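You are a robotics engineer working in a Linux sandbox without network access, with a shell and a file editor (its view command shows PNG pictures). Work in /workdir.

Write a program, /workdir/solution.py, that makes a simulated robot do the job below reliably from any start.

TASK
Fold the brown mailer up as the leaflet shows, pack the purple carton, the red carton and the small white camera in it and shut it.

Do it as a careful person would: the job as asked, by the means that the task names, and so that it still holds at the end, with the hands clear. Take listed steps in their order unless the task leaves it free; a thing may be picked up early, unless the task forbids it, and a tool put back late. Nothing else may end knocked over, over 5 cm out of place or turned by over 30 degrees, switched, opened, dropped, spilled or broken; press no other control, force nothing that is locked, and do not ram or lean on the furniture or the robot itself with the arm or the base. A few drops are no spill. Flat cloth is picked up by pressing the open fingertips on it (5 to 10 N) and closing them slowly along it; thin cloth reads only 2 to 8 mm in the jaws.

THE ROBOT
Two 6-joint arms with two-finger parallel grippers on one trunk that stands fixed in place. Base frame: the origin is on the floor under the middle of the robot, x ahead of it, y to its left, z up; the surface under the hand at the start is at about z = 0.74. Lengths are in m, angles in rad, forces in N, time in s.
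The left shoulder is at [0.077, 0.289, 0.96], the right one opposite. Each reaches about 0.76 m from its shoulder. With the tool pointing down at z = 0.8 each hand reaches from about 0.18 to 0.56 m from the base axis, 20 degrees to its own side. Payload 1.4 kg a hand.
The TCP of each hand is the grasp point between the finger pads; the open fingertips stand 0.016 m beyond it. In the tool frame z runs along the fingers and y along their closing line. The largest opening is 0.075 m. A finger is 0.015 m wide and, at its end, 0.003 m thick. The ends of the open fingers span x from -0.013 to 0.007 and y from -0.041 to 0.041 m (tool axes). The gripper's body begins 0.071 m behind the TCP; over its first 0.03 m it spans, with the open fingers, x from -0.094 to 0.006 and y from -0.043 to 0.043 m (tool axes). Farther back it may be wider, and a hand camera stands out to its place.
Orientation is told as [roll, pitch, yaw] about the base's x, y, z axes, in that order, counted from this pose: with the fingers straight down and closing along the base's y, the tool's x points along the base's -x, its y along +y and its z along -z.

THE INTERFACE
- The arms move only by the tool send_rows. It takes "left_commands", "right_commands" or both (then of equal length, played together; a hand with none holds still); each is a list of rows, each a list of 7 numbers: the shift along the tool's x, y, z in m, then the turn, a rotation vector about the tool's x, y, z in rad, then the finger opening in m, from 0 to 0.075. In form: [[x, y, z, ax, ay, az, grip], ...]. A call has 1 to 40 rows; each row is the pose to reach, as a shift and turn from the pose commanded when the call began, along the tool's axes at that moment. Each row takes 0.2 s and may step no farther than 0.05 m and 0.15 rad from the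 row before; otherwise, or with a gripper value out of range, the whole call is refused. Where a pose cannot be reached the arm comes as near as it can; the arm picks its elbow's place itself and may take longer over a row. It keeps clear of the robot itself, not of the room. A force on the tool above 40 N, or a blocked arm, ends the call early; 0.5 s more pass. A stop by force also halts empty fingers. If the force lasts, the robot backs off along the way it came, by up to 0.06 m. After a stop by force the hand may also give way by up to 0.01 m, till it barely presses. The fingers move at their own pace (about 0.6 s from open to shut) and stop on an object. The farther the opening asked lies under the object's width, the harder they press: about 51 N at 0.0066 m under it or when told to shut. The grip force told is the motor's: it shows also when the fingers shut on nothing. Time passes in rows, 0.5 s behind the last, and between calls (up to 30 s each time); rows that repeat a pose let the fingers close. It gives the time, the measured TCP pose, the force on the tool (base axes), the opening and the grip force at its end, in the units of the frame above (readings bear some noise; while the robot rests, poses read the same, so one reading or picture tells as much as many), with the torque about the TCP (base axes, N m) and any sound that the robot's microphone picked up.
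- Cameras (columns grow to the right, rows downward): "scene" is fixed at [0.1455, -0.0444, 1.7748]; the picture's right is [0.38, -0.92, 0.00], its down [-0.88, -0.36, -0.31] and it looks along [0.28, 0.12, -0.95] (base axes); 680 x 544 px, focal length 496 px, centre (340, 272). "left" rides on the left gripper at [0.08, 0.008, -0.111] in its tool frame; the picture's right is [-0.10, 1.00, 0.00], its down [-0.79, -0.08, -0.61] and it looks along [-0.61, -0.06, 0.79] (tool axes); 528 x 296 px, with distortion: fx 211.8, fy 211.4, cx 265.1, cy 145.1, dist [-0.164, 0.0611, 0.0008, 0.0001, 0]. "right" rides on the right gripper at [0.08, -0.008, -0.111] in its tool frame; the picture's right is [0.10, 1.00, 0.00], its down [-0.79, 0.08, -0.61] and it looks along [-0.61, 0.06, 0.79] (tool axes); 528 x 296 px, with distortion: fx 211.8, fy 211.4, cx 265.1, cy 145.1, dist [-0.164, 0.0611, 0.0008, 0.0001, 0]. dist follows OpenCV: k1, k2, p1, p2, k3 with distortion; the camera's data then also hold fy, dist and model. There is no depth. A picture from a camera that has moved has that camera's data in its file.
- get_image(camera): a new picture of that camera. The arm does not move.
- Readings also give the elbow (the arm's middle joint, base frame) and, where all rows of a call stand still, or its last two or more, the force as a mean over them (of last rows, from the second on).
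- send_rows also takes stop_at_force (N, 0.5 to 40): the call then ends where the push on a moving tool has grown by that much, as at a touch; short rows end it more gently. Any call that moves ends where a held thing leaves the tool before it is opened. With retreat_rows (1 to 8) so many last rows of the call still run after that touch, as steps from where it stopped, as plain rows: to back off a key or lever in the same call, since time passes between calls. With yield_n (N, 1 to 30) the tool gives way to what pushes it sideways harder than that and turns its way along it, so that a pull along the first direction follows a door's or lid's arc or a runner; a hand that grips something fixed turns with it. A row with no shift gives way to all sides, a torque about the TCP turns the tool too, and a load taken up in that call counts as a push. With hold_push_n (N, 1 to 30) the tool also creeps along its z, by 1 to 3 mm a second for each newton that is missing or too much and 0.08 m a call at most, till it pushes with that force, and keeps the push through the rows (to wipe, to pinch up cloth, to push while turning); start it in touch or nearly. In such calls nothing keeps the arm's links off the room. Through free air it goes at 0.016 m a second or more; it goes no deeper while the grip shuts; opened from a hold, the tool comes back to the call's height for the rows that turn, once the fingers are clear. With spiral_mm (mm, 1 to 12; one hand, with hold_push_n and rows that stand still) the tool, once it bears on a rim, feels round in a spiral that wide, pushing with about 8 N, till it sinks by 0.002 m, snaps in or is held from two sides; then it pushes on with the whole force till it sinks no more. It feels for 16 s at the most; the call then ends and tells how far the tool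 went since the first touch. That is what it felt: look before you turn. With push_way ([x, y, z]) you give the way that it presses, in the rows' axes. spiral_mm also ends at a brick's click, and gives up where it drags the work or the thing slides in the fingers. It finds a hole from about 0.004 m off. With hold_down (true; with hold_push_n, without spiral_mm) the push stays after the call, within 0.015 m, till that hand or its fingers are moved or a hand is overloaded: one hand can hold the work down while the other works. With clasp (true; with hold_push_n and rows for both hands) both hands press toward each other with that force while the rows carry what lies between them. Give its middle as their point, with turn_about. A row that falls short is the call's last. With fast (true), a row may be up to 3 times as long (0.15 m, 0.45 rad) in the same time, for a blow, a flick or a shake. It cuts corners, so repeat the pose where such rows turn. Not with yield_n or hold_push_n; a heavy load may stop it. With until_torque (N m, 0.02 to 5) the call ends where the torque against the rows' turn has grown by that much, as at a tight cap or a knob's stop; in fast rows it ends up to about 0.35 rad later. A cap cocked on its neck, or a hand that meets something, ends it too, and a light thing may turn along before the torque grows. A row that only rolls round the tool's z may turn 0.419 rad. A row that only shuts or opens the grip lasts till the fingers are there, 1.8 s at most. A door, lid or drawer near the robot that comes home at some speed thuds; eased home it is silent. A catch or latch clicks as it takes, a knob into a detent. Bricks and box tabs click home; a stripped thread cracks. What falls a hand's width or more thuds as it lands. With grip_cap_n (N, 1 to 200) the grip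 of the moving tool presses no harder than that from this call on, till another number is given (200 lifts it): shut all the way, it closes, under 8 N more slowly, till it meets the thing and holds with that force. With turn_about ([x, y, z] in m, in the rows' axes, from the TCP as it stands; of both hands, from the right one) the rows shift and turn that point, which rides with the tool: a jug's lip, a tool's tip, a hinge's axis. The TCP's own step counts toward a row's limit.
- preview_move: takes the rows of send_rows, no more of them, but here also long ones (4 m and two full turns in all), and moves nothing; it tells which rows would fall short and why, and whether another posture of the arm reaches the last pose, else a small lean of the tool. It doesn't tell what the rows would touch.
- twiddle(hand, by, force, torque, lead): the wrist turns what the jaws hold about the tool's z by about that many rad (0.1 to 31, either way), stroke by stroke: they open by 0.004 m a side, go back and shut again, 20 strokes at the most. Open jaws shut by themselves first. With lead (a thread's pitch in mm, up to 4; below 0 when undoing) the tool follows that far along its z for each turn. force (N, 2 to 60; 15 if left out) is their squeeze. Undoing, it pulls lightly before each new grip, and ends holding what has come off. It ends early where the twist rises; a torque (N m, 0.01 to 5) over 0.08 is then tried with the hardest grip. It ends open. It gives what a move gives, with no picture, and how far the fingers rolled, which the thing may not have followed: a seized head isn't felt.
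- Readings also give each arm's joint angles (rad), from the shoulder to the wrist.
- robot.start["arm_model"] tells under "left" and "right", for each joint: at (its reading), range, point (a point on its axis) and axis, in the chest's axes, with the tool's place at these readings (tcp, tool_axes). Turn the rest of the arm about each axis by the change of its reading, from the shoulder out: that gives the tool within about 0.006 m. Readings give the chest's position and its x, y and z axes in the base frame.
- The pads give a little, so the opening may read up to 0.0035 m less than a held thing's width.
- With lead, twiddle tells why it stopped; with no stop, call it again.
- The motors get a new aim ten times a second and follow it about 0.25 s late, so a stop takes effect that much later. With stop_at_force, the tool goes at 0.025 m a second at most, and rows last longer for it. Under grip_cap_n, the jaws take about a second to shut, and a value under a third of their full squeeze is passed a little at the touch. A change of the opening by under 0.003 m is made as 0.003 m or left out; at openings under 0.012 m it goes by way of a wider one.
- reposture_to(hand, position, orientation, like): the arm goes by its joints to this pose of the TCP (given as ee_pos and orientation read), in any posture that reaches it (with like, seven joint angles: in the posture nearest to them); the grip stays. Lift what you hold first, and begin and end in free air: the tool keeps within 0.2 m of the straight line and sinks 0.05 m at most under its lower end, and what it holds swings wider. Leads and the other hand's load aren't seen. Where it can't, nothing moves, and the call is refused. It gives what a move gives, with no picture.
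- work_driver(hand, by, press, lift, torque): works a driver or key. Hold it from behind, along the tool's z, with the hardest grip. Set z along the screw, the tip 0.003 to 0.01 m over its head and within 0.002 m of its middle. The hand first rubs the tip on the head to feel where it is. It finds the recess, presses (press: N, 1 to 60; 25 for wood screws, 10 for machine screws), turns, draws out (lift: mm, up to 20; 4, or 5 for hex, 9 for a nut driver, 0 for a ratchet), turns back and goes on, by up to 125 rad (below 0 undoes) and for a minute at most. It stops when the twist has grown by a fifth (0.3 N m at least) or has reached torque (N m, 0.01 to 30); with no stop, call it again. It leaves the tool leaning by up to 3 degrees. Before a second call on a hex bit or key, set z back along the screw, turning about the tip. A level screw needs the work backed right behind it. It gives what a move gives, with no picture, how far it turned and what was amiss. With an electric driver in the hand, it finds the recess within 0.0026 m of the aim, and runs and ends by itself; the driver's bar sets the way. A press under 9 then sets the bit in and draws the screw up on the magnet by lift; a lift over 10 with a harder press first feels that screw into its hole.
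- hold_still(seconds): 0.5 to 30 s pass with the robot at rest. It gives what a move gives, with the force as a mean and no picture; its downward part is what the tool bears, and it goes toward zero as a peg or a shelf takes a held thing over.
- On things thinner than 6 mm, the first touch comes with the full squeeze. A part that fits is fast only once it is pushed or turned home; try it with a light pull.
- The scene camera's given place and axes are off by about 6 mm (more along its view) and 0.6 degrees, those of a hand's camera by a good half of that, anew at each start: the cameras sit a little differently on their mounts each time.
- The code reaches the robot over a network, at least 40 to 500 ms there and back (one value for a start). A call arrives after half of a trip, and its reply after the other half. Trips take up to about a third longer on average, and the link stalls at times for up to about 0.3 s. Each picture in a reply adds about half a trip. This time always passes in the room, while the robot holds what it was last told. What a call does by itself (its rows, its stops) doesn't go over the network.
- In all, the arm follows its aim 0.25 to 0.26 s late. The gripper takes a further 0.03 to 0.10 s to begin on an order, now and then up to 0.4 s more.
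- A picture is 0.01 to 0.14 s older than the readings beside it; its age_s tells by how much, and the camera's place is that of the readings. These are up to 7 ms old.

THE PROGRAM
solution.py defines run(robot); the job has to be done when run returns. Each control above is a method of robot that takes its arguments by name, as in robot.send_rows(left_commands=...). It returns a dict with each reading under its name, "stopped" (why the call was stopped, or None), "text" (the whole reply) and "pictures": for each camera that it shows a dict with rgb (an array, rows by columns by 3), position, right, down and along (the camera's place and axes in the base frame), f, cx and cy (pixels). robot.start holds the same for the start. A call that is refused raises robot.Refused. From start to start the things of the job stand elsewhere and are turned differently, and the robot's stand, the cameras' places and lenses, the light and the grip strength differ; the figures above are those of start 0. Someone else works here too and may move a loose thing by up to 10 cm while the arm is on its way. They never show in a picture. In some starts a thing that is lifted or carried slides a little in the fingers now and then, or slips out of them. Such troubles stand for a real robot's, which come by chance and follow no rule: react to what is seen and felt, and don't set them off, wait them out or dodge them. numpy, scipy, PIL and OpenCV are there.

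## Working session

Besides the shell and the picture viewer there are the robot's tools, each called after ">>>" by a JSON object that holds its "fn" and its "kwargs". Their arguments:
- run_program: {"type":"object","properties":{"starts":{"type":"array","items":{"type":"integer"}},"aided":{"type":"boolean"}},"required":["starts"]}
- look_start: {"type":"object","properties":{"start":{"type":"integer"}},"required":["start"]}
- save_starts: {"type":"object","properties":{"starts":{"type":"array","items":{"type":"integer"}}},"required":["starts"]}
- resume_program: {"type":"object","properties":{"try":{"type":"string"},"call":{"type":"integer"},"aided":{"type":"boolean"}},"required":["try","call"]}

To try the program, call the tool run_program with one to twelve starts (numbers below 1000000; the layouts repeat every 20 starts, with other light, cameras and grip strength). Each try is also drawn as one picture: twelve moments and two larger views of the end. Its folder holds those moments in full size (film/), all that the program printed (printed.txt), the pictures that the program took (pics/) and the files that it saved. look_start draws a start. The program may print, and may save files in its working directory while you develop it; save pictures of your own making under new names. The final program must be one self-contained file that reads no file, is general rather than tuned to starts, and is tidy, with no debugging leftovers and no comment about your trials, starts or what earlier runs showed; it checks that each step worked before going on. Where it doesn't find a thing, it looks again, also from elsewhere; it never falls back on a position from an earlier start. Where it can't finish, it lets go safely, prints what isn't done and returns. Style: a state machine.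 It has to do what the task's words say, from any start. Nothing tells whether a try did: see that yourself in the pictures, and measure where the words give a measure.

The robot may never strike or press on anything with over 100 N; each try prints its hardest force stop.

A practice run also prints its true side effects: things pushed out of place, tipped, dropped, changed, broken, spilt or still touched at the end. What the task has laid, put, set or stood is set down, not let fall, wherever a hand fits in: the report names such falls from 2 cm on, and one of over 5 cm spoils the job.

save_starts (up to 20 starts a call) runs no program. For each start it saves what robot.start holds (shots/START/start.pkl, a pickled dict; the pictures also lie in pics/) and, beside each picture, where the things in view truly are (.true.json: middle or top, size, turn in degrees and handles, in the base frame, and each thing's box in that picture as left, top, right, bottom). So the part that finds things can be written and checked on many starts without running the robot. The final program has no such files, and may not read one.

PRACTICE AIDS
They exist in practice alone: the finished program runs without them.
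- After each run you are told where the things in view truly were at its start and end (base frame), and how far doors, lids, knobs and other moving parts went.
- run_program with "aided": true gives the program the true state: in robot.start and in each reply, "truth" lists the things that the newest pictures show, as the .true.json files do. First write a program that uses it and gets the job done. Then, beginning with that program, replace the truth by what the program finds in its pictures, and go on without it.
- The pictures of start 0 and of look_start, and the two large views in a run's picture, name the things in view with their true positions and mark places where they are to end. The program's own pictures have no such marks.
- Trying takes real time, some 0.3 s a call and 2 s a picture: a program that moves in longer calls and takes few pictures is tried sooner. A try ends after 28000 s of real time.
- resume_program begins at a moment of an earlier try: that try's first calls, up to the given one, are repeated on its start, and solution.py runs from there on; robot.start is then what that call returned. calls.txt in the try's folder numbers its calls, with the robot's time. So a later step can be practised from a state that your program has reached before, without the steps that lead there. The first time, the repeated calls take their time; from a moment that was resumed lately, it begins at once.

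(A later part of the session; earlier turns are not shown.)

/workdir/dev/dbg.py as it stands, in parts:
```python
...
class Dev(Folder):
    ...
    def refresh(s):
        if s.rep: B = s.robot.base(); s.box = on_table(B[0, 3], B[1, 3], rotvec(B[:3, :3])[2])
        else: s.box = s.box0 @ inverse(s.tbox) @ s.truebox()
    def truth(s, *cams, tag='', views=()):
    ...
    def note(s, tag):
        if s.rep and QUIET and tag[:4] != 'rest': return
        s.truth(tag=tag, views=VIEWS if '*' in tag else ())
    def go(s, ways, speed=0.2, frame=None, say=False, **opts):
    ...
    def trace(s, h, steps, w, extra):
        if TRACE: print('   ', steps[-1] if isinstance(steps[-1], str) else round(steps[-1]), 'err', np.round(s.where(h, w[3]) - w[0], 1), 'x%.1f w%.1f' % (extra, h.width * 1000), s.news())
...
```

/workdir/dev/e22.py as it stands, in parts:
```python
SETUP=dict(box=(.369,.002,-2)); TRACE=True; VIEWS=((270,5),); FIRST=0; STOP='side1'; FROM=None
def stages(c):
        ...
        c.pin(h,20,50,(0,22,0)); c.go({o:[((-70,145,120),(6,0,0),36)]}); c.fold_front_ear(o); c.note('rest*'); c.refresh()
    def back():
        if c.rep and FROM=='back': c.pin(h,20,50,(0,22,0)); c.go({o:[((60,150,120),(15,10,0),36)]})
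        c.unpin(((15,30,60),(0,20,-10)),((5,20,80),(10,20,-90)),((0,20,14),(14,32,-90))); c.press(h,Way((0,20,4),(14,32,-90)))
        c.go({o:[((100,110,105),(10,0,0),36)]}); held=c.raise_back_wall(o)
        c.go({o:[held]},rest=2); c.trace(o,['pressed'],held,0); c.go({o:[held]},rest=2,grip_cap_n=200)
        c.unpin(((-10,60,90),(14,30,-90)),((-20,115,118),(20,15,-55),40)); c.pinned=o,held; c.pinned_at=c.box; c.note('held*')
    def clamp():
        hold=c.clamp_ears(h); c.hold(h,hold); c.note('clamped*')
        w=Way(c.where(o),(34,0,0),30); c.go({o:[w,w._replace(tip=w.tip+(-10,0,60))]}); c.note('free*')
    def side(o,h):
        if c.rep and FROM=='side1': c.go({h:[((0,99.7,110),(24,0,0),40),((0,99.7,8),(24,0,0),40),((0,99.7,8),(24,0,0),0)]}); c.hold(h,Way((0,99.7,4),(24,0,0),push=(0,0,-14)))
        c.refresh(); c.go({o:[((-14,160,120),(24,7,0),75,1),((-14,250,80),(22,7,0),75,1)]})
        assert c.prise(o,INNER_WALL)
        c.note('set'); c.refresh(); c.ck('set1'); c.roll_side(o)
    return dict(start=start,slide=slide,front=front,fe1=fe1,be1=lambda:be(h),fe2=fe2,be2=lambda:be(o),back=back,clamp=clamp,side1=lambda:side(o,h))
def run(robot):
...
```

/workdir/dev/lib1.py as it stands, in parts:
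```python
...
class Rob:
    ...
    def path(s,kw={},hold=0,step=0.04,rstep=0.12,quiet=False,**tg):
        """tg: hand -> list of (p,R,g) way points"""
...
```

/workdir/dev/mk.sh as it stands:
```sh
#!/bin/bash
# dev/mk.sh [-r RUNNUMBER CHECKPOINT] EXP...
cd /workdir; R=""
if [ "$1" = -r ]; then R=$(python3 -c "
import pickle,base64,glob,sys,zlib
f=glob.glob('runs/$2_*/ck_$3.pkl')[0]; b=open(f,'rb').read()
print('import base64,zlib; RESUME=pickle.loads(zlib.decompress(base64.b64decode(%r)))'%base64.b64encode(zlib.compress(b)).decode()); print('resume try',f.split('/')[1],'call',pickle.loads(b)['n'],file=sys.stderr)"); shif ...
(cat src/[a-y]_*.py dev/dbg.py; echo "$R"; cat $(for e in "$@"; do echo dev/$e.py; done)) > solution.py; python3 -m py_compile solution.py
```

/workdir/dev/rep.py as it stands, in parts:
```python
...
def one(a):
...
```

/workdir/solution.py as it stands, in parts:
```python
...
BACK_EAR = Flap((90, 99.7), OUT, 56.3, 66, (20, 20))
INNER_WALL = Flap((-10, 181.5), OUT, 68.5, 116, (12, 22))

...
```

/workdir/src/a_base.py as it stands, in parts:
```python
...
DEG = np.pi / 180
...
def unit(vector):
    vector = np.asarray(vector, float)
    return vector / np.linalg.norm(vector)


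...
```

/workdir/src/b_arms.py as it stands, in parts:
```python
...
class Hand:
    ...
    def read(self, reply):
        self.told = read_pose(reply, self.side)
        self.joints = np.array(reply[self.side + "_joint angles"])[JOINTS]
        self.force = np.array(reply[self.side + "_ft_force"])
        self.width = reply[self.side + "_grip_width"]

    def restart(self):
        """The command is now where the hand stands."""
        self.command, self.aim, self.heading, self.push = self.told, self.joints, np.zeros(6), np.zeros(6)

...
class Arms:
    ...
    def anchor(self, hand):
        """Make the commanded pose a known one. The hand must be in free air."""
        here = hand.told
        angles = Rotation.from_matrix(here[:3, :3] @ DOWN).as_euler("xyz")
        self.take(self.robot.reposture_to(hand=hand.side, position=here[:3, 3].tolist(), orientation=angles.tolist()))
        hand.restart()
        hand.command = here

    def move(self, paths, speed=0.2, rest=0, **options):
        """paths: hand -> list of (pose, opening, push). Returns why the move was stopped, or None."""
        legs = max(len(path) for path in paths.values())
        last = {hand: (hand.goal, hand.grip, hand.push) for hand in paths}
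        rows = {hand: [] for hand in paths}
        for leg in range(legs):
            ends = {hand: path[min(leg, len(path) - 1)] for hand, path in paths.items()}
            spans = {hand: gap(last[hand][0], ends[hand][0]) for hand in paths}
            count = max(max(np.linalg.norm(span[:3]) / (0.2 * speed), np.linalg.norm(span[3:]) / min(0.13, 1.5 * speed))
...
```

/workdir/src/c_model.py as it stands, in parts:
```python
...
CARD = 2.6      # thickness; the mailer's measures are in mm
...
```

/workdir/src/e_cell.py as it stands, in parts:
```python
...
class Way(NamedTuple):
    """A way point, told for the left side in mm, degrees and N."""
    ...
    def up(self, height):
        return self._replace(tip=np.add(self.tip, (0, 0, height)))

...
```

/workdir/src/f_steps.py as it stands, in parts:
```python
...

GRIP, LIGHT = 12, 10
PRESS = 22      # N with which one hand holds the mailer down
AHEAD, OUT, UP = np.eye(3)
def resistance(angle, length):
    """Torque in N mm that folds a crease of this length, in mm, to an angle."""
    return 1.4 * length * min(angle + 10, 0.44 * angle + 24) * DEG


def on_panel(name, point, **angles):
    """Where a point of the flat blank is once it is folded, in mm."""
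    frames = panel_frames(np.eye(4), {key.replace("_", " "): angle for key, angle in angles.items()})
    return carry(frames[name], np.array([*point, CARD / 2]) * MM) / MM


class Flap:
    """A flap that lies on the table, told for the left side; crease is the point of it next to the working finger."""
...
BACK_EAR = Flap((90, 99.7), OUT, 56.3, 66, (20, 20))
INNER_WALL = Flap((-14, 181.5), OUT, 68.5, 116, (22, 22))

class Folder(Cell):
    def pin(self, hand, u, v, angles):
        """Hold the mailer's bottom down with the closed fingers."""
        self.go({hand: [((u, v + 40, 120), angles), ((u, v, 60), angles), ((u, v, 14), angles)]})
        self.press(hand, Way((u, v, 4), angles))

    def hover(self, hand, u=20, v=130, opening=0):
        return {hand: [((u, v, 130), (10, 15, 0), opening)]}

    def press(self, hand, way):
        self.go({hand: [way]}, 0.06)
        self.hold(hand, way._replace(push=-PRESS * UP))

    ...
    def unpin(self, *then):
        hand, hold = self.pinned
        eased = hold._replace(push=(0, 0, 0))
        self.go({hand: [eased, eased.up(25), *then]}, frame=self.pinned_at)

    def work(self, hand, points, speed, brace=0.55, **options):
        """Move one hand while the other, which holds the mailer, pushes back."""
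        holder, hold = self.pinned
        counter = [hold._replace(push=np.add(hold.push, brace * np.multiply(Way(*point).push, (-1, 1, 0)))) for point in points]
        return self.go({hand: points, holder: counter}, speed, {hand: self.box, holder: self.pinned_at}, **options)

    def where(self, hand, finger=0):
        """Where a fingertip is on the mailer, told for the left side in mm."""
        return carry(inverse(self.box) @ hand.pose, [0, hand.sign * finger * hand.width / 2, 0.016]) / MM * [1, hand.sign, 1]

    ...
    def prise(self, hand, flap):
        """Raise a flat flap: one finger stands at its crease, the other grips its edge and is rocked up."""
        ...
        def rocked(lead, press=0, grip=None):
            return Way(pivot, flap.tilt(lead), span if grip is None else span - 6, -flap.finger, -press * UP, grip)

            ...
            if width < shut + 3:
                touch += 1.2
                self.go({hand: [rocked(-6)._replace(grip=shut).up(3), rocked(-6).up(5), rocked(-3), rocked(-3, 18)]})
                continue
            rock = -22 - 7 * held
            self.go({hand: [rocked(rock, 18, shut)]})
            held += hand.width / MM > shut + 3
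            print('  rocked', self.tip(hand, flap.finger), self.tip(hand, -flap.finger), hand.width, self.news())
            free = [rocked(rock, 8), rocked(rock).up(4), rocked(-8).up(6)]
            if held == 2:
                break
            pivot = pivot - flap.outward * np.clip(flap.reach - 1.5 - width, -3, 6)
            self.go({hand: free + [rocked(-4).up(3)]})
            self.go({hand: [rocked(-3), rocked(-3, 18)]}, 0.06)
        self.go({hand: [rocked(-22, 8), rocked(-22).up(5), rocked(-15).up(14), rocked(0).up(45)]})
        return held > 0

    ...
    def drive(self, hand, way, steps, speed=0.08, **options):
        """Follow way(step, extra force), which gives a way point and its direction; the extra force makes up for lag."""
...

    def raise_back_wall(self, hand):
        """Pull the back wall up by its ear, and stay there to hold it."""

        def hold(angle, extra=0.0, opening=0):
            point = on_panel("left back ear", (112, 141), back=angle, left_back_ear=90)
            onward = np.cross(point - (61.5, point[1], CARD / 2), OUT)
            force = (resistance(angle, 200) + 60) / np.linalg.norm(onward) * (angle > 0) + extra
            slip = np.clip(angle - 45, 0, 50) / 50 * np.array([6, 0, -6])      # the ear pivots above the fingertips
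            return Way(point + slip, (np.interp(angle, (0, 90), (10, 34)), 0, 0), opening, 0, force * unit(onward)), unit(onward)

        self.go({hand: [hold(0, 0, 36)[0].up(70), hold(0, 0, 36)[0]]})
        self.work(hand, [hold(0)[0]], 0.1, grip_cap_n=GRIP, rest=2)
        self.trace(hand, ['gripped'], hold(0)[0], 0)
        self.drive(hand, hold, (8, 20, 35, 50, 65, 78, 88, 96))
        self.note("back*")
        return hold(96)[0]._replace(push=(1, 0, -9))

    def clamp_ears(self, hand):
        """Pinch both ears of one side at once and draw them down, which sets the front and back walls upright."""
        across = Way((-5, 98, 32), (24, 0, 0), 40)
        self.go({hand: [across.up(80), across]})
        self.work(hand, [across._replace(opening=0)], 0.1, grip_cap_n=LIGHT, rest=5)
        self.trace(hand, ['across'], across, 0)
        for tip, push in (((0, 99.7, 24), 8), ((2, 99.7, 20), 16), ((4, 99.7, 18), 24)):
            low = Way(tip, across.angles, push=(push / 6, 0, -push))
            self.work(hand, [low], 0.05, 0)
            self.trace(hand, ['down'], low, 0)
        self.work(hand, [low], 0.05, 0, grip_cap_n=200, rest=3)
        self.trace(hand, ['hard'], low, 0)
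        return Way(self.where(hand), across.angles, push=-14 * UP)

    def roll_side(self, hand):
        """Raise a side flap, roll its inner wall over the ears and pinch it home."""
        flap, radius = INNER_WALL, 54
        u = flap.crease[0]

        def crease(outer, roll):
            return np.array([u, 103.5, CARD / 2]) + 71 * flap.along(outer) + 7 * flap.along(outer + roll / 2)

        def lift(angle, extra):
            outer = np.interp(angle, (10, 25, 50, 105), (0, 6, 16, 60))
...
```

```bash
cd /workdir && python3 - <<'EOF'
p='src/f_steps.py'; s=open(p).read()
s=s.replace("INNER_WALL = Flap((-14, 181.5), OUT, 68.5, 116, (22, 22))","INNER_WALL = Flap((-10, 181.5), OUT, 68.5, 116, (12, 22))")
a=s.index('    def raise_back_wall('); b=s.index('    def roll_side(')
s=s[:a]+'''    def raise_back_wall(self, hand):
        """Pull the back wall up by its ear, and stay there to hold it. The ear ends turned out, clear of the front one."""

        def hold(angle, extra=0.0, opening=0):
            splay = np.interp(angle, (50, 88), (0, 15))
            point = on_panel("left back ear", (114, 143), back=angle, left_back_ear=90 - splay)
            onward = np.cross(point - (61.5, point[1], CARD / 2), OUT)
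            force = (resistance(angle, 200) + 100) / np.linalg.norm(onward) * (angle > 0) + extra
            slip = np.clip(angle - 45, 0, 50) / 50 * np.array([4, 0, -8])      # the ear pivots above the fingertips
            ahead = np.interp(angle, (0, 90), (10, 34))
            angles = (ahead * np.cos(splay * DEG), ahead * np.sin(splay * DEG), -splay)
            return Way(point + slip, angles, opening, 0, force * unit(onward)), unit(onward)

        self.go({hand: [hold(0, 0, 36)[0].up(70), hold(0, 0, 36)[0].up(2)]})
        self.work(hand, [hold(0)[0].up(2)], 0.1, grip_cap_n=GRIP, rest=1)
        self.trace(hand, ['gripped'], hold(0)[0], 0)
        self.drive(hand, hold, (8, 20, 35, 50, 65, 78, 88, 96))
        held = hold(96)[0]._replace(push=(0, 0, -9))
        self.work(hand, [held], 0.1, 0, rest=3)
        self.trace(hand, ['pressed'], held, 0)
        self.go({hand: [held]}, grip_cap_n=200, rest=1)
        return held

    def clamp_ears(self, hand):
        """Pinch both ears of one side at once and draw them down, which sets the front and back walls upright."""
        across = Way((-6, 98, 42), (22, 0, 0), 40)
        self.go({hand: [across.up(70), across]})
        self.work(hand, [across._replace(opening=0)], 0.1, 0, grip_cap_n=LIGHT, rest=1)
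        self.trace(hand, ['across'], across, 0)
        for tip, push in (((0, 99.7, 32), 12), ((3, 99.7, 20), 17), ((4, 99.7, 5), 22)):
            low = Way(tip, across.angles, push=(push / 4, 0, -push))
            self.work(hand, [low], 0.05, 0)
            self.trace(hand, ['down'], low, 0)
        self.work(hand, [low], 0.05, 0, grip_cap_n=200, rest=1)
        self.trace(hand, ['hard'], low, 0)
        return Way(self.where(hand), across.angles, push=(1, 0, -16))

    def leave_ear(self, hand, held):
        """Let go of the back ear, and turn it in again on the way out."""
        here = Way(self.where(hand), held.angles, 16)
        self.go({hand: [here, here._replace(tip=(24, 108, 54))]}, 0.1)
        self.go({hand: [((26, 93, 52), (30, 0, 0), 16), ((26, 98, 60), (30, 0, 0), 24), ((10, 100, 105), (30, 0, 0), 24)]}, 0.1)

'''+s[b:]
open(p,'w').write(s)
p='dev/e22.py'; s=open(p).read()
a=s.index('    def back():'); b=s.index('    return dict(')
s=s[:a]+'''    def preset():
        if c.rep and FROM=='preset': c.pin(h,20,50,(0,22,0)); c.go({o:[((60,150,120),(15,10,0),36)]})
        c.unpin(*c.hover(h,0,150)[h]); c.go(c.hover(o,0,150))
        for x in (o,h):
            c.go({x:[((-10,250,80),(12,7,0),75,1)]}); assert c.prise(x,INNER_WALL); c.go(c.hover(x,0,170)); c.note('set')
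        c.refresh()
    def back():
        c.go({h:[((5,70,110),(10,20,-50)),((5,30,90),(12,25,-90)),((0,20,14),(14,32,-90))]}); c.press(h,Way((0,20,4),(14,32,-90)))
        c.go({o:[((100,110,110),(10,0,0),36)]}); c.held=tuple(c.raise_back_wall(o))
        c.unpin(((-10,60,90),(14,30,-90)),((-20,115,118),(20,15,-55),40)); c.pinned=o,Way(*c.held); c.pinned_at=c.box; c.note('held*'); c.refresh()
    def clamp():
        held=c.pinned[1]; c.hold(h,c.clamp_ears(h)); c.note('clamped*')
        c.leave_ear(o,held); c.note('free*')
    def side(o,h):
        c.refresh(); c.go({o:[((-10,160,120),(24,7,0),60,1),((-10,250,80),(15,7,0),60,1)]}); c.roll_side(o)
'''+s[b:]
s=s.replace("back=back,","preset=preset,back=back,").replace("VIEWS=((270,5),)","VIEWS=((200,35),)")
open(p,'w').write(s)
EOF
A="angles={'front':79.5;'front ear':93;'back ear':95}"
python3 dev/rep.py e22 "0.002,x=.385,yaw=-2,FROM='preset',STOP='clamp',$A" | sed 's/[LR]\(tip\|fin\)[+-]\/[lr][B]E:[0-9]\+ \?//g;s/L\(tip\|fin\)[+-]\/lFE:[0-9]\+ \?//g' | cut -c1-200; dev/mk.sh -r 035 be2 e22
```

```text
== 0.002,x=.385,yaw=-2,FROM='preset',STOP='clamp',angles={'front':79.5;'front ear':93;'back ear':95}
-- preset
touch 2.0 [-10.7 252.5   2.1] [-11.  184.8   3.4] 67.73707741243919     box 384 -1 z-0 yaw -2 |  | Rtip+/table:14 Rtip-/rtop:22 Rtip-/rinner:7 Rtip+/rinner:12
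  rocked [-11.  245.9  29.4] [-10.3 188.2   5.4] 0.06248591332231747     box 387 -0 z-0 yaw -2 | rinner=24[1..24] | Rtip-/rtop:25 Rtip-/rinner:26 Rtip+/rinner:17
touch 2.0 [-11.  254.5   2.4] [-11.1 186.9   3.4] 67.67790791686127     box 387 -3 z-0 yaw -2 | rtop=-1 rinner=2[1..24] | Rtip-/rinner:25 Rtip+/rinner:17 Rtip-/rtop:20 Rtip+/table:8
  rocked [-11.8 244.1  37. ] [-10.4 188.9   5.5] 0.06360685418696524     box 389 -3 z0 yaw -3 | rinner=32[2..32] | Rtip-/rtop:20 Rtip-/rinner:20 Rtip+/rinner:17
set     box 390 -1 z0 yaw -3 | rtop=-2 rinner=3[3..32] | Rtip-/rinner:22 Rtip+/rinner:17
touch 1.9 [-10.9 251.6   2.5] [-11.1 188.2   3.4] 63.447202203482114     box 389 3 z0 yaw -4 |  | Ltip+/table:34 Ltip-/linner:24 Ltip-/ltop:2 Ltip+/linner:12 !Lfin+~tray=10
  rocked [-13.7 246.3  29.3] [-11.5 189.4   5.7] 0.061637114734527834     box 394 4 z0 yaw -2 | linner=24[2..24] | Ltip+/linner:16 Ltip-/linner:24
touch 1.9 [-12.3 252.8   2.5] [-12.2 182.    3.3] 70.78471987999087     box 395 5 z0 yaw -1 | ltop=-0 linner=3[1..24] | Ltip+/linner:16 Ltip-/linner:23 leaflet/lwing:1 Ltip-/ltop:23 Ltip-/louter:2 Lti
  rocked [-13.9 241.1  37.2] [-12.2 185.7   5.4] 0.06385273407314826     box 396 4 z0 yaw -1 | linner=33[3..33] | Ltip-/ltop:21 Ltip+/linner:18 leaflet/lwing:3 Ltip-/linner:20
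set     box 396 2 z0 yaw -1 | ltop=-3 linner=8[8..33] | leaflet/lwing:2 Ltip+/linner:18 Ltip-/linner:20
-- back
    gripped err [-0.8  0.2 -0.2] x0.0 w2.5     box 397 1 z-0 yaw -1 | rBE=90[90..94] | 
    20 err [-0.3  0.3 -2.2] x0.1 w2.5     box 397 1 z-0 yaw -1 | back=18[0..18] | 
    50 err [-2.1  0.5 -2.3] x-0.2 w2.5     box 396 1 z-0 yaw -1 | back=47[18..47] | 
    78 err [ 2.9 -1.4  4.7] x0.5 w3.3     box 396 1 z-0 yaw -1 | back=68[47..68] rBE=82[82..90] | 
    96 err [-7.3  1.3  0.3] x-0.2 w2.5     box 396 1 z-0 yaw -1 | back=92[68..92] rBE=76[76..82] | base/lBE:4 rBE/router:3
    pressed err [-7.   1.7 -0.6] x0.0 w2.6     box 396 1 z-0 yaw -1 |  | base/lBE:4 rBE/router:3 
held*     box 396 1 z0 yaw -1 |  | base/lBE:2 rBE/router:2 
-- clamp
    across err [-0.1  0.1 -0.1] x0.0 w2.5     box 396 1 z0 yaw -1 | lid=-2 | base/lBE:2 rBE/router:2 Lj5/tuck:3 
    down err [-1.1 -0.9  4.7] x0.0 w2.4     box 396 1 z-0 yaw -1 | front=82[76..82] | base/lBE:2 rBE/router:2 Lj5/tuck:1 
    down err [ -3.1 -10.6  14.1] x0.0 w3.2     box 397 1 z-0 yaw -1 | front=84 lFE=100[91..100] lBE=105[95..105] | Lj5/tuck:0 rBE/router:4 base/lBE:4
    down err [ -3.6 -14.4  28. ] x0.0 w3.5     box 397 1 z-0 yaw -1 | lFE=103 lBE=109 | base/lBE:10 Lj5/tuck:0 rBE/router:12 Lfin+/lwing:1
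    hard err [ -2.8 -18.   26.8] x0.0 w3.8     box 397 1 z-0 yaw -1 | lFE=107 lBE=113 | base/lBE:9 Lfin+/lwing:1 rBE/router:14 
clamped*     box 397 1 z-0 yaw -1 |  | base/lBE:8 rBE/router:14 Lfin+/lwing:1 
free*     box 397 1 z-0 yaw -1 | rBE=82[74..82] | rBE/router:6 Rfin+/rwing:1resume try 035_start11 call 146
```

```bash
cd /workdir && python3 - <<'EOF'
p='src/f_steps.py'; s=open(p).read()
s=s.replace("free = [rocked(rock, 8), rocked(rock).up(4), rocked(-8).up(6)]","free = [rocked(rock, 0, shut).up(1), rocked(rock).up(5), rocked(-8).up(6)]")
s=s.replace("self.go({hand: [rocked(-22, 8), rocked(-22).up(5), rocked(-15).up(14), rocked(0).up(45)]})","self.go({hand: [rocked(-29, 0, shut).up(1), rocked(-29).up(6), rocked(-20).up(16), rocked(0).up(45)]})")
open(p,'w').write(s)
p='dev/e22.py'; s=open(p).read()
a=s.index("        c.unpin(*c.hover(h,0,150)[h]); c.go(c.hover(o,0,150))"); b=s.index('    def back():')
s=s[:a]+'''        def pre(x):
            c.go({x:[((0,170,120),(12,7,0),75,1),((-10,250,80),(12,7,0),75,1)]}); assert c.prise(x,INNER_WALL); c.note('set'); c.refresh()
        pre(o); c.go(c.hover(o,20,170)); c.unpin(*c.hover(h,0,150)[h]); c.pin(o,20,50,(0,22,0)); pre(h)
        c.go(c.hover(h,0,170)); c.unpin(*c.hover(o,40,150)[o])
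'''+s[b:]
open(p,'w').write(s)
EOF
A="angles={'front':79.5;'front ear':93;'back ear':95}"
python3 dev/rep.py e22 "0.002,x=.385,yaw=-2,FROM='preset',STOP='preset',$A" | sed 's/[LR]\(tip\|fin\)[+-]\/[lr][B]E:[0-9]\+ \?//g;s/L\(tip\|fin\)[+-]\/lFE:[0-9]\+ \?//g' | cut -c1-150; dev/mk.sh -r 035 be2 e22
```

```text
== 0.002,x=.385,yaw=-2,FROM='preset',STOP='preset',angles={'front':79.5;'front ear':93;'back ear':95}
-- preset
touch 2.0 [-10.5 252.1   2. ] [-10.7 184.4   3.4] 67.73336475304718     box 385 -0 z-0 yaw -2 |  | Rtip+/table:14 Rtip-/rtop:23 Rtip-/rinner:7 Rtip+/r
  rocked [-11.3 246.1  29.2] [-10.4 185.8   4.5] 0.06522837838066477     box 385 -0 z-0 yaw -2 | rinner=24[1..24] | Rtip-/rtop:25 Rtip-/rinner:7 Rtip+
touch 2.0 [-10.8 252.7   2.2] [-10.9 186.2   3.5] 66.49887094435879     box 385 -1 z-0 yaw -2 | rtop=-1 rinner=8[7..24] | Rtip-/rtop:23 Rtip-/rinner:1
  rocked [-11.8 242.8  36.5] [-10.6 186.4   5.1] 0.0645877352336856     box 385 -1 z-0 yaw -2 | rinner=38[8..38] | Rtip-/rtop:9 Rtip-/rinner:18 Rtip+/
set     box 385 -1 z-0 yaw -2 | rtop=3 rinner=16[16..38] | Rtip-/rinner:18 Rtip+/rinner:17
touch 2.0 [-10.7 250.    1.7] [-11.  184.3   3.4] 65.74194482859845     box 384 -1 z-0 yaw -2 |  | Ltip+/table:34 Ltip-/ltop:21 Ltip-/linner:11 Ltip+/
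  rocked [-11.5 244.3  28.6] [-10.6 185.    4.8] 0.06388400346538073     box 384 -1 z-0 yaw -2 | linner=24[1..24] | Ltip-/ltop:8 Ltip+/linner:16 Ltip-
touch 2.0 [-10.9 250.    1.8] [-11.  183.3   3.4] 66.77915063381876     box 384 -1 z-0 yaw -2 | ltop=-1 linner=7[7..24] | Ltip+/linner:16 Ltip-/linner
  rocked [-11.8 240.2  36.3] [-10.6 183.6   5. ] 0.0647705060363313     box 384 -1 z-0 yaw -2 | linner=37[7..37] | Ltip-/ltop:14 Ltip+/linner:17 Ltip-
set     box 384 -1 z-0 yaw -2 | ltop=3 linner=15[15..37] | Ltip-/ltop:1 Ltip+/linner:17 Ltip-/linner:17resume try 035_start11 call 146
```

>>> {"fn": "resume_program", "kwargs": {"try": "035_start11", "call": 146, "aided": true}}

```text
start 11: the program ran to its end; ended at 324 s after 105 calls; force stops 2, the hardest at 46 N; side effects: mailer left front ear is still touched; mailer right side is still touched; mailer right inner is still touched; picture: runs/038_start11/film.png
truly, at the start (base frame, m): brown mailer middle [0.369, 0.002, 0.741], turned -92.0 degrees; purple carton middle [0.495, -0.225, 0.748], turned -86.0 degrees; brown mailer inside top [0.373, 0.002, 0.743], turned -92.0 degrees; red carton middle [0.634, -0.232, 0.748], turned -119.0 degrees; small white camera middle [0.483, 0.225, 0.754], turned -85.0 degrees; brown mailer right wall top middle [0.363, -0.176, 0.741], turned to 0.0 degrees (shut 90.0, open 0.0); brown mailer right inner wall middle [0.362, -0.214, 0.741], turned to 0.0 degrees (shut 90.0, open 0.0); brown mailer left front ear middle [0.277, 0.133, 0.741], turned to -0.0 degrees (shut 90.0, open 0.0); brown mailer right outer wall middle [0.364, -0.137, 0.741], turned to 0.0 degrees (shut 90.0, open 0.0); brown mailer left outer wall middle [0.373, 0.141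, 0.741], turned to 0.0 degrees (shut 90.0, open 0.0); brown mailer left wall top middle [0.375, 0.18, 0.741], turned to 0.0 degrees (shut 90.0, open 0.0); brown mailer left inner wall middle [0.376, 0.218, 0.741], turned to 0.0 degrees (shut 90.0, open 0.0); brown mailer right front ear middle [0.269, -0.122, 0.741], turned to -0.0 degrees (shut 90.0, open 0.0); brown mailer right back ear middle [0.46, -0.129, 0.741], turned to 0.0 degrees (shut 90.0, open 0.0); brown mailer front wall middle [0.272, 0.005, 0.741], turned to 0.0 degrees (shut 90.0, open 0.0); travel bottle middle [0.495, -0.32, 0.782], turned -115.0 degrees
truly, at the end (base frame, m): brown mailer middle [0.38, 0.009, 0.741], turned -89.0 degrees; purple carton middle [0.495, -0.225, 0.748], turned -86.0 degrees; red carton middle [0.634, -0.232, 0.748], turned -119.0 degrees; small white camera middle [0.49, 0.223, 0.754], turned -90.0 degrees; brown mailer right outer wall middle [0.381, -0.094, 0.777], turned to 90.4 degrees (shut 90.0, open 0.0); brown mailer right inner wall middle [0.381, -0.087, 0.781], turned to 121.0 degrees (shut 90.0, open 0.0); brown mailer right front ear middle [0.348, -0.091, 0.775], turned to 90.0 degrees (shut 90.0, open 0.0); brown mailer left front ear middle [0.346, 0.106, 0.775], turned to 94.7 degrees (shut 90.0, open 0.0); brown mailer right wall top middle [0.381, -0.091, 0.814], turned to 56.9 degrees (shut 90.0, open 0.0); brown mailer left outer wall middle [0.378, 0.148, 0.742], turned to 0.0 degrees (shut 90.0, open 0.0); brown mailer left back ear middle [0.45, 0.11, 0.784], turned to 89.7 degrees (shut 90.0, open 0.0); brown mailer right back ear middle [0.452, -0.09, 0.784], turned to 90.0 degrees (shut 90.0, open 0.0); brown mailer left wall top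 middle [0.378, 0.187, 0.742], turned to -0.1 degrees (shut 90.0, open 0.0); brown mailer front wall middle [0.319, 0.008, 0.777], turned to 91.2 degrees (shut 90.0, open 0.0); brown mailer left inner wall middle [0.377, 0.224, 0.75], turned to 14.7 degrees (shut 90.0, open 0.0); brown mailer back wall middle [0.47, 0.01, 0.763], turned to 38.0 degrees (shut 90.0, open 0.0)
truly, parts that move: brown mailer right wall top turns from 90 (shut) to 0 (open) degrees: 0 at the start, -0.3 to 56.9 on the way, 56.9 at the end; brown mailer right inner wall turns from 90 (shut) to 0 (open) degrees: 0 at the start, 0 to 127.3 on the way, 121 at the end; brown mailer left front ear turns from 90 (shut) to 0 (open) degrees: -0 at the start, -0 to 94.7 on the way, 94.7 at the end; brown mailer right outer wall turns from 90 (shut) to 0 (open) degrees: 0 at the start, 0 to 90.5 on the way, 90.4 at the end; brown mailer left outer wall turns from 90 (shut) to 0 (open) degrees: 0 at the start, 0 to 0.1 on the way, 0 at the end; brown mailer left wall top turns from 90 (shut) to 0 (open) degrees: 0 at the start, -0.4 to 0.5 on the way, -0.1 at the end; brown mailer left inner wall turns from 90 (shut) to 0 (open) degrees: 0 at the start, 0 to 37.2 on the way, 14.7 at the end; brown mailer right front ear turns from 90 (shut) to 0 (open) degrees: -0 at the start, -0 to 97 on the way, 90 at the end
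```

```bash
cd /workdir && cut -c1-170 $(ls -d runs/* | tail -1)/out.txt
```

```text
-- preset
touch 1.4 [-12.5 251.7   1.9] [-12.7 186.6   2.1] 65.10000000000001 rinner=2 lFE=93 lBE=90 front=80 rFE=93 box=0.385,0.002,-92.0
  rocked [-11.5 242.   27.1] [-11.2 183.6   3.5] 0.063 rinner=24 rBE=99
touch 1.4 [-13.8 250.9   1.4] [-14.1 184.    1.8] 66.9 rinner=8
  rocked [-11.7 236.6  33.5] [-10.9 178.9   2.8] 0.0654 rinner=37
set    box [0.385, 0.002, 0.741] -92.0 0 rinner wall=14
touch 1.7 [-11.7 251.4   2.2] [-11.8 188.1   2.9] 63.3 linner=1 rBE=91
  rocked [-10.1 241.7  27.9] [ -9.9 182.7   4.8] 0.0633 linner=24
touch 1.7 [-13.3 250.4   3.3] [-13.8 182.9   3.3] 67.5 linner=8 rinner=14
  rocked [-12.8 236.7  35.7] [-12.3 179.2   3.9] 0.0657 linner=37
set    box [0.385, 0.002, 0.741] -92.0 0 linner wall=15
CK preset 187 t=247
-- back
    gripped err [-2.9 -0.  -3.9] x0.0 w2.7 rBE=90 box=0.387,0.0,-92.0
    20 err [ 1.7 -0.5 -7.7] x0.8 w2.7 back=13
    50 err [-2.2  2.2 -6.9] x0.5 w3.0 back=40 box=0.384,-0.001,-93.0
    78 err [3.8 0.8 1.7] x1.1 w3.6 rBE=83 back=59
    96 err [-17.5   4.3  -9.4] x-0.4 w2.7 rBE=75 back=92 rW=-2
    pressed err [-14.9   6.4  -9.3] x0.0 w2.7 
held*    box [0.384, -0.001, 0.742] -93.0 0 
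CK back 203 t=271
-- clamp
    across err [-0.8  0.4 -1.9] x0.0 w2.4 lFE=91 rBE=74 rW=-1
    down err [-4.1  0.8  5. ] x0.0 w2.4 box=0.386,0.0,-94.0
    down err [-8.5  2.  12. ] x0.0 w2.4 
   ** stopped in row 2 (left hand): the force on the tool passed its limit at 46 N (th {'stopped in row 2 (left hand)': 'the force on the tool passed its limit at 46 N (t
    down err [-8.2  0.8 33.4] x0.0 w2.4 box=0.387,-0.001,-94.0
   ** stopped in row 6 (left hand): the force on the tool passed its limit at 45 N (th {'stopped in row 6 (left hand)': 'the force on the tool passed its limit at 45 N (t
    hard err [-7.5 -0.7 33.6] x0.0 w2.4 lFE=92 rBE=73 lBE=91
clamped*    box [0.387, -0.001, 0.742] -94.0 0 lFE=91 lBE=90
free*    box [0.382, 0.003, 0.741] -91.0 0 rBE=79 front wall=92 back wall=42
CK clamp 218 t=288
-- side1
    25 err [-4.5 -1.3 -1.3] x0.1 w49.8 lFE=90 rinner=20 top=3 lBE=90 router=4 front=92 linner=15 back=42 box=0.382,0.003,-91.0
    52 err [-2.1 -1.4 -1.1] x0.0 w40.2 rinner=29 top=9 router=15 rBE=79
    78 err [-2.4 -2.8 -0.4] x-0.4 w30.3 rinner=28 router=42
    105 err [-2.3 -0.7 -2.1] x-0.5 w22.2 router=66
raised*    box [0.382, 0.003, 0.741] -91.0 0 rinner wall=16 rwall top=1 router wall=28
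    62 err [-1.1 -3.3  1.8] x-0.6 w0.0 rinner=17 top=2 router=42
    96 err [-1.3 -1.5  1.2] x-0.8 w30.3 rinner=23 top=6 router=68
    123 err [-2.1 -1.3 -1. ] x-1.0 w55.2 rinner=25 top=7 router=90 rBE=90
    147 err [-2.8 -0.5 -0.7] x-1.1 w72.0 top=16 rinner=43 rBE=91
    172 err [-2.9  2.4 -4.1] x-1.7 w72.0 top=18 rinner=72 rBE=92
flat*    box [0.382, 0.003, 0.741] -91.0 0 
    200 err [-1.7 -1.7 -0.7] x-0.1 w61.2 rinner=97 lFE=91 rFE=97
   ** stopped in row 2 (right hand): the held thing left the tool; the commanded pose  {'stopped in row 2 (right hand)': 'the held thing left the tool; the commanded pose
    230 err [ 1.2 -0.1  4.5] x0.6 w42.3 rinner=122 router=89 lFE=92 rFE=93 top=19 rBE=89 front=91 back=40 box=0.382,0.004,-91.0
half*    box [0.382, 0.004, 0.741] -91.0 0 
   ** stopped in row 4 (right hand): the held thing left the tool; the commanded pose  {'stopped in row 4 (right hand)': 'the held thing left the tool; the commanded pose
    243 err [ 1.5 -1.1  9.4] x0.0 w30.9 rinner=127 router=90 top=24 rBE=90 back=39 box=0.381,0.005,-91.0
   ** stopped in row 4 (right hand): the held thing left the tool; the commanded pose  {'stopped in row 4 (right hand)': 'the held thing left the tool; the commanded pose
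    252 err [ 5.  -3.3  4.5] x0.0 w22.8 rinner=125 rFE=90 lFE=94 top=39 back=38 box=0.38,0.008,-90.0
   ** stopped in row 5 (right hand): the held thing left the tool; the commanded pose  {'stopped in row 5 (right hand)': 'the held thing left the tool; the commanded pose
    260 err [ 5.4 -4.5  5.4] x0.0 w17.1 rinner=124 top=46
   ** stopped in row 5 (right hand): the held thing left the tool; the commanded pose  {'stopped in row 5 (right hand)': 'the held thing left the tool; the commanded pose
    266 err [ 6.  -5.3  5.9] x0.0 w11.4 rinner=122 top=54 box=0.38,0.009,-89.0
    270 err [  4.9 -10.6   5.7] x0.0 w10.5 rinner=121 lFE=95 top=57
down*    box [0.38, 0.009, 0.741] -89.0 0 
CK side1 251 t=323
```

```bash
cd /workdir
python3 - <<'EOF'
p='src/f_steps.py'; s=open(p).read()
a=s.index('        across = Way((-6, 98, 42)'); b=s.index('    def leave_ear(')
s=s[:a]+'''        across = Way((0, 98, 19), (26, 0, 0), 40)
        self.go({hand: [across.up(90), across.up(12)]})
        self.go({hand: [across]}, 0.06)
        self.work(hand, [across._replace(opening=0)], 0.1, 0, grip_cap_n=LIGHT, rest=1)
        self.trace(hand, ['across'], across, 0)
        for tip, push in (((6, 99.7, 11), 7), ((11, 99.7, 4), 13)):
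            low = Way(tip, across.angles, push=(push * 0.6, 0, -push))
            self.work(hand, [low], 0.05, 0, rest=1)
            self.trace(hand, ['down'], low, 0)
        self.work(hand, [low], 0.05, 0, grip_cap_n=200, rest=1)
        self.trace(hand, ['hard'], low, 0)
        return Way(self.where(hand), across.angles, push=(1, 0, -16))

'''+s[b:]
s=s.replace('GRIP, LIGHT = 12, 10','GRIP, LIGHT = 12, 5')
open(p,'w').write(s)
p='src/b_arms.py'; s=open(p).read()
s=s.replace("""                    hand.restart()
                return stopped""","""                    hand.restart()
                if "left the tool" in stopped and tries > 1:       # card that gives way in the jaws is taken for a loss
                    return self.move({hand: path[-1:] for hand, path in paths.items()}, speed, rest, tries - 1, **options)
                return stopped""").replace("def move(self, paths, speed=0.2, rest=0, **options):","def move(self, paths, speed=0.2, rest=0, tries=3, **options):")
open(p,'w').write(s)
p='dev/e22.py'; s=open(p).read()
s=s.replace("c.leave_ear(o,held); c.note('free*')","c.leave_ear(o,held); c.note('free*'); assert c.rep or min(c.tr['front wall']['now'],c.tr['back wall']['now'])>87")
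open(p,'w').write(s)
EOF
dev/mk.sh -r 038 back e22
```

```text
resume try 038_start11 call 203
```

>>> {"fn": "resume_program", "kwargs": {"try": "038_start11", "call": 203, "aided": true}}

```text
start 11: the program ran to its end; ended at 289 s after 17 calls; force stops 0; side effects: mailer left front ear is still touched; mailer left back ear is still touched; mailer lid is still touched; picture: runs/039_start11/film.png
truly, at the start (base frame, m): brown mailer middle [0.369, 0.002, 0.741], turned -92.0 degrees; purple carton middle [0.495, -0.225, 0.748], turned -86.0 degrees; brown mailer inside top [0.373, 0.002, 0.743], turned -92.0 degrees; red carton middle [0.634, -0.232, 0.748], turned -119.0 degrees; small white camera middle [0.483, 0.225, 0.754], turned -85.0 degrees; brown mailer right wall top middle [0.363, -0.176, 0.741], turned to 0.0 degrees (shut 90.0, open 0.0); brown mailer right inner wall middle [0.362, -0.214, 0.741], turned to 0.0 degrees (shut 90.0, open 0.0); brown mailer left front ear middle [0.277, 0.133, 0.741], turned to -0.0 degrees (shut 90.0, open 0.0); brown mailer right outer wall middle [0.364, -0.137, 0.741], turned to 0.0 degrees (shut 90.0, open 0.0); brown mailer left outer wall middle [0.373, 0.141, 0.741], turned to 0.0 degrees (shut 90.0, open 0.0); brown mailer left wall top middle [0.375, 0.18, 0.741], turned to 0.0 degrees (shut 90.0, open 0.0); brown mailer left inner wall middle [0.376, 0.218, 0.741], turned to 0.0 degrees (shut 90.0, open 0.0); brown mailer right front ear middle [0.269, -0.122, 0.741], turned to -0.0 degrees (shut 90.0, open 0.0); brown mailer right back ear middle [0.46, -0.129, 0.741], turned to 0.0 degrees (shut 90.0, open 0.0); brown mailer front wall middle [0.272, 0.005, 0.741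], turned to 0.0 degrees (shut 90.0, open 0.0); travel bottle middle [0.495, -0.32, 0.782], turned -115.0 degrees
truly, at the end (base frame, m): brown mailer middle [0.403, -0.003, 0.741], turned -96.0 degrees; purple carton middle [0.495, -0.225, 0.748], turned -86.0 degrees; brown mailer inside top [0.407, -0.003, 0.743], turned -96.0 degrees; red carton middle [0.634, -0.232, 0.748], turned -119.0 degrees; small white camera middle [0.521, 0.219, 0.754], turned -97.0 degrees; brown mailer left front ear middle [0.377, 0.1, 0.778], turned to 90.2 degrees (shut 90.0, open 0.0); brown mailer left back ear middle [0.446, 0.094, 0.775], turned to 89.9 degrees (shut 90.0, open 0.0); brown mailer left outer wall middle [0.417, 0.136, 0.742], turned to 0.1 degrees (shut 90.0, open 0.0); brown mailer right lid wing middle [0.452, -0.127, 0.873], turned to -1.5 degrees (shut 90.0, open 0.0); brown mailer left wall top middle [0.421, 0.174, 0.742], turned to -0.1 degrees (shut 90.0, open 0.0); brown mailer right front ear middle [0.357, -0.097, 0.778], turned to 93.1 degrees (shut 90.0, open 0.0); brown mailer right back ear middle [0.426, -0.108, 0.775], turned to 85.0 degrees (shut 90.0, open 0.0); brown mailer left inner wall middle [0.424, 0.211, 0.75], turned to 14.6 degrees (shut 90.0, open 0.0); brown mailer front wall middle [0.339, 0.003, 0.777], turned to 85.4 degrees (shut 90.0, open 0.0); brown mailer back wall middle [0.463, -0.009, 0.777], turned to 92.2 degrees (shut 90.0, open 0.0); brown mailer right outer wall middle [0.39, -0.141, 0.742], turned to -0.0 degrees (shut 90.0, open 0.0)
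truly, parts that move: brown mailer right wall top turns from 90 (shut) to 0 (open) degrees: 0 at the start, -0.3 to 0.3 on the way, 0.1 at the end; brown mailer right inner wall turns from 90 (shut) to 0 (open) degrees: 0 at the start, 0 to 37.1 on the way, 14.5 at the end; brown mailer left front ear turns from 90 (shut) to 0 (open) degrees: -0 at the start, -0 to 92.8 on the way, 90.2 at the end; brown mailer right outer wall turns from 90 (shut) to 0 (open) degrees: 0 at the start, 0 to 0.1 on the way, -0 at the end; brown mailer left outer wall turns from 90 (shut) to 0 (open) degrees: 0 at the start, 0 to 0.1 on the way, 0.1 at the end; brown mailer left wall top turns from 90 (shut) to 0 (open) degrees: 0 at the start, -0.4 to 0.5 on the way, -0.1 at the end; brown mailer left inner wall turns from 90 (shut) to 0 (open) degrees: 0 at the start, 0 to 37.2 on the way, 14.6 at the end; brown mailer right front ear turns from 90 (shut) to 0 (open) degrees: -0 at the start, -0 to 93.2 on the way, 93.1 at the end
```

```bash
cd /workdir && cut -c1-170 $(ls -d runs/* | tail -1)/out.txt
```

```text
-- clamp
    across err [-1.1  0.7 -1.9] x0.0 w2.7 rBE=74 lFE=90 front=79
    down err [ 5.4  1.5 -0.4] x0.0 w3.0 rBE=72 lFE=91 linner=15 box=0.39,0.0,-96.0
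    down err [14.9  1.5  3.6] x0.0 w3.6 rBE=69 lFE=92 rW=-3 box=0.396,0.001,-99.0
    hard err [15.1  1.1  3.7] x0.0 w2.7 lFE=91 box=0.396,0.0,-99.0
clamped*    box [0.396, 0.0, 0.741] -99.0 0 rlid wing=-1 front wall=86
free*    box [0.403, -0.003, 0.741] -96.0 0 rBE=85 lid=-3
FAILED
```

```bash
cd /workdir
python3 - <<'EOF'
p='src/f_steps.py'; s=open(p).read()
s=s.replace("across = Way((0, 98, 19), (26, 0, 0), 40)","across = Way((-1, 98, 26), (22, 0, 0), 40)")
s=s.replace("(((6, 99.7, 11), 7), ((11, 99.7, 4), 13))","(((3, 99.7, 15), 8), ((6, 99.7, 4), 12), ((6, 99.7, 4), 17))").replace("push=(push * 0.6, 0, -push))","push=(min(push * 0.33, 4), 0, -push))")
s=s.replace("held = hold(96)[0]._replace(push=(0, 0, -9))","held = hold(96)[0]._replace(push=(1, 0, -12))")
open(p,'w').write(s)
p='dev/e22.py'; s=open(p).read()
s=s.replace("c.note('clamped*')","c.note('clamped*'); c.refresh()").replace(">87",">84")
s=s.replace("    def clamp():\n","    def clamp():\n        c.truth('scene','left','right')\n")
open(p,'w').write(s)
EOF
dev/mk.sh -r 038 back e22
```

```text
resume try 038_start11 call 203
```

>>> {"fn": "resume_program", "kwargs": {"try": "038_start11", "call": 203, "aided": true}}

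```text
start 11: the program ran to its end; ended at 326 s after 57 calls; force stops 0; side effects: mailer is still touched; mailer left front ear is still touched; mailer left back ear is still touched; mailer right side is still touched; mailer right inner is still touched; mailer lid is still touched; picture: runs/040_start11/film.png
truly, at the start (base frame, m): brown mailer middle [0.369, 0.002, 0.741], turned -92.0 degrees; purple carton middle [0.495, -0.225, 0.748], turned -86.0 degrees; brown mailer inside top [0.373, 0.002, 0.743], turned -92.0 degrees; red carton middle [0.634, -0.232, 0.748], turned -119.0 degrees; small white camera middle [0.483, 0.225, 0.754], turned -85.0 degrees; brown mailer right wall top middle [0.363, -0.176, 0.741], turned to 0.0 degrees (shut 90.0, open 0.0); brown mailer right inner wall middle [0.362, -0.214, 0.741], turned to 0.0 degrees (shut 90.0, open 0.0); brown mailer left front ear middle [0.277, 0.133, 0.741], turned to -0.0 degrees (shut 90.0, open 0.0); brown mailer right outer wall middle [0.364, -0.137, 0.741], turned to 0.0 degrees (shut 90.0, open 0.0); brown mailer left outer wall middle [0.373, 0.141, 0.741], turned to 0.0 degrees (shut 90.0, open 0.0); brown mailer left wall top middle [0.375, 0.18, 0.741], turned to 0.0 degrees (shut 90.0, open 0.0); brown mailer left inner wall middle [0.376, 0.218, 0.741], turned to 0.0 degrees (shut 90.0, open 0.0); brown mailer right front ear middle [0.269, -0.122, 0.741], turned to -0.0 degrees (shut 90.0, open 0.0); brown mailer right back ear middle [0.46, -0.129, 0.741], turned to 0.0 degrees (shut 90.0, open 0.0); brown mailer front wall middle [0.272, 0.005, 0.741], turned to 0.0 degrees (shut 90.0, open 0.0); travel bottle middle [0.495, -0.32, 0.782],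 turned -115.0 degrees
truly, at the end (base frame, m): brown mailer middle [0.393, 0.0, 0.741], turned -92.0 degrees; purple carton middle [0.495, -0.225, 0.748], turned -86.0 degrees; red carton middle [0.634, -0.232, 0.748], turned -119.0 degrees; small white camera middle [0.493, 0.223, 0.754], turned -92.0 degrees; brown mailer right outer wall middle [0.389, -0.103, 0.777], turned to 90.4 degrees (shut 90.0, open 0.0); brown mailer right inner wall middle [0.389, -0.096, 0.781], turned to 120.5 degrees (shut 90.0, open 0.0); brown mailer right front ear middle [0.353, -0.098, 0.777], turned to 90.0 degrees (shut 90.0, open 0.0); brown mailer left front ear middle [0.361, 0.101, 0.777], turned to 90.5 degrees (shut 90.0, open 0.0); brown mailer right wall top middle [0.389, -0.099, 0.814], turned to 58.4 degrees (shut 90.0, open 0.0); brown mailer left back ear middle [0.43, 0.098, 0.775], turned to 90.6 degrees (shut 90.0, open 0.0); brown mailer left outer wall middle [0.399, 0.139, 0.742], turned to 0.5 degrees (shut 90.0, open 0.0); brown mailer left wall top middle [0.401, 0.178, 0.742], turned to -0.1 degrees (shut 90.0, open 0.0); brown mailer front wall middle [0.329, 0.003, 0.777], turned to 86.5 degrees (shut 90.0, open 0.0); brown mailer left inner wall middle [0.402, 0.215, 0.751], turned to 14.7 degrees (shut 90.0, open 0.0); brown mailer back wall middle [0.454, -0.002, 0.777], turned to 91.2 degrees (shut 90.0, open 0.0); brown mailer right lid wing middle [0.452, -0.121, 0.873], turned to -1.3 degrees (shut 90.0, open 0.0)
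truly, parts that move: brown mailer right wall top turns from 90 (shut) to 0 (open) degrees: 0 at the start, 0 to 58.4 on the way, 58.4 at the end; brown mailer right inner wall turns from 90 (shut) to 0 (open) degrees: 0 at the start, 0 to 135 on the way, 120.5 at the end; brown mailer left front ear turns from 90 (shut) to 0 (open) degrees: -0 at the start, -0 to 92.7 on the way, 90.5 at the end; brown mailer right outer wall turns from 90 (shut) to 0 (open) degrees: 0 at the start, 0 to 90.4 on the way, 90.4 at the end; brown mailer left outer wall turns from 90 (shut) to 0 (open) degrees: 0 at the start, 0 to 0.5 on the way, 0.5 at the end; brown mailer left wall top turns from 90 (shut) to 0 (open) degrees: 0 at the start, -0.1 to 0 on the way, -0.1 at the end; brown mailer left inner wall turns from 90 (shut) to 0 (open) degrees: 0 at the start, 0 to 14.7 on the way, 14.7 at the end; brown mailer right front ear turns from 90 (shut) to 0 (open) degrees: -0 at the start, -0 to 93.2 on the way, 90 at the end
```

```bash
cd /workdir && cut -c1-170 $(ls -d runs/* | tail -1)/out.txt
```

```text
-- clamp
    across err [-1.5  0.7 -2.4] x0.0 w3.0 lFE=91 rBE=74 lBE=91 rW=-1 front=79
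    down err [-0.9  1.2 -1.1] x0.0 w3.0 lFE=90 lBE=90 front=83 box=0.386,0.0,-94.0
    down err [-1.   1.3  2. ] x0.0 w3.0 rBE=73 linner=15 box=0.387,0.0,-94.0
    down err [-1.3  1.   1.1] x0.0 w3.0 box=0.387,0.0,-95.0
    hard err [-1.3  1.1  1.1] x0.0 w2.1 lFE=91 front=87
clamped*    box [0.387, 0.0, 0.741] -95.0 0 
free*    box [0.393, 0.0, 0.742] -92.0 0 rBE=86 lid=-6
CK clamp 224 t=290
-- side1
    25 err [-2.8 -1.1  0.6] x-0.2 w50.1 rinner=18 lFE=90 lBE=91 top=2 router=4 back=91 box=0.392,0.0,-92.0
    52 err [-2.  -0.7 -1. ] x-0.1 w40.5 rinner=28 top=8 router=15
    78 err [-1.2 -2.4  2.1] x-0.6 w30.3 top=9 router=42
    105 err [-1.4 -0.5 -1.9] x-0.7 w23.4 rinner=30 top=10 router=64
raised*    box [0.392, 0.0, 0.742] -92.0 0 rinner wall=16 rwall top=1
    62 err [-1.  -3.7  2.5] x-0.7 w0.0 rinner=18 top=2 router=41
    96 err [-1.1 -1.4 -0.5] x-0.9 w30.0 rinner=25 top=7 router=67
    123 err [-1.5 -0.5 -1.4] x-1.1 w55.2 router=89 rBE=90
    147 err [-1.8  0.6 -1.4] x-1.2 w72.3 top=17 rinner=42 router=90
    172 err [-1.7  2.6 -3.9] x-1.7 w72.3 top=24 rinner=66
flat*    box [0.392, 0.0, 0.741] -92.0 0 
    200 err [-3.4  1.1 -5.3] x-0.8 w61.5 rinner=96
    230 err [-1.9 -0.4  0.4] x-0.7 w42.3 rinner=121 top=22 lBE=90 rBE=91 front=86
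half*    box [0.392, 0.0, 0.741] -92.0 0 
    243 err [-0.   5.1 -0.4] x0.0 w25.8 rinner=135 rFE=90 top=26 lBE=91 rBE=90
    252 err [-0.1 -1.4  1.6] x0.0 w24.9 rinner=133 top=28
    260 err [-0.2 -2.9  2.8] x0.0 w17.4 rinner=127 top=43 box=0.393,0.0,-92.0
    266 err [ 0.1 -3.6  2.5] x0.0 w12.3 rinner=123 top=53
    270 err [ 0.8 -3.3  2.8] x0.0 w9.6 rinner=121 top=58
down*    box [0.393, 0.0, 0.741] -92.0 0 
CK side1 260 t=325
```

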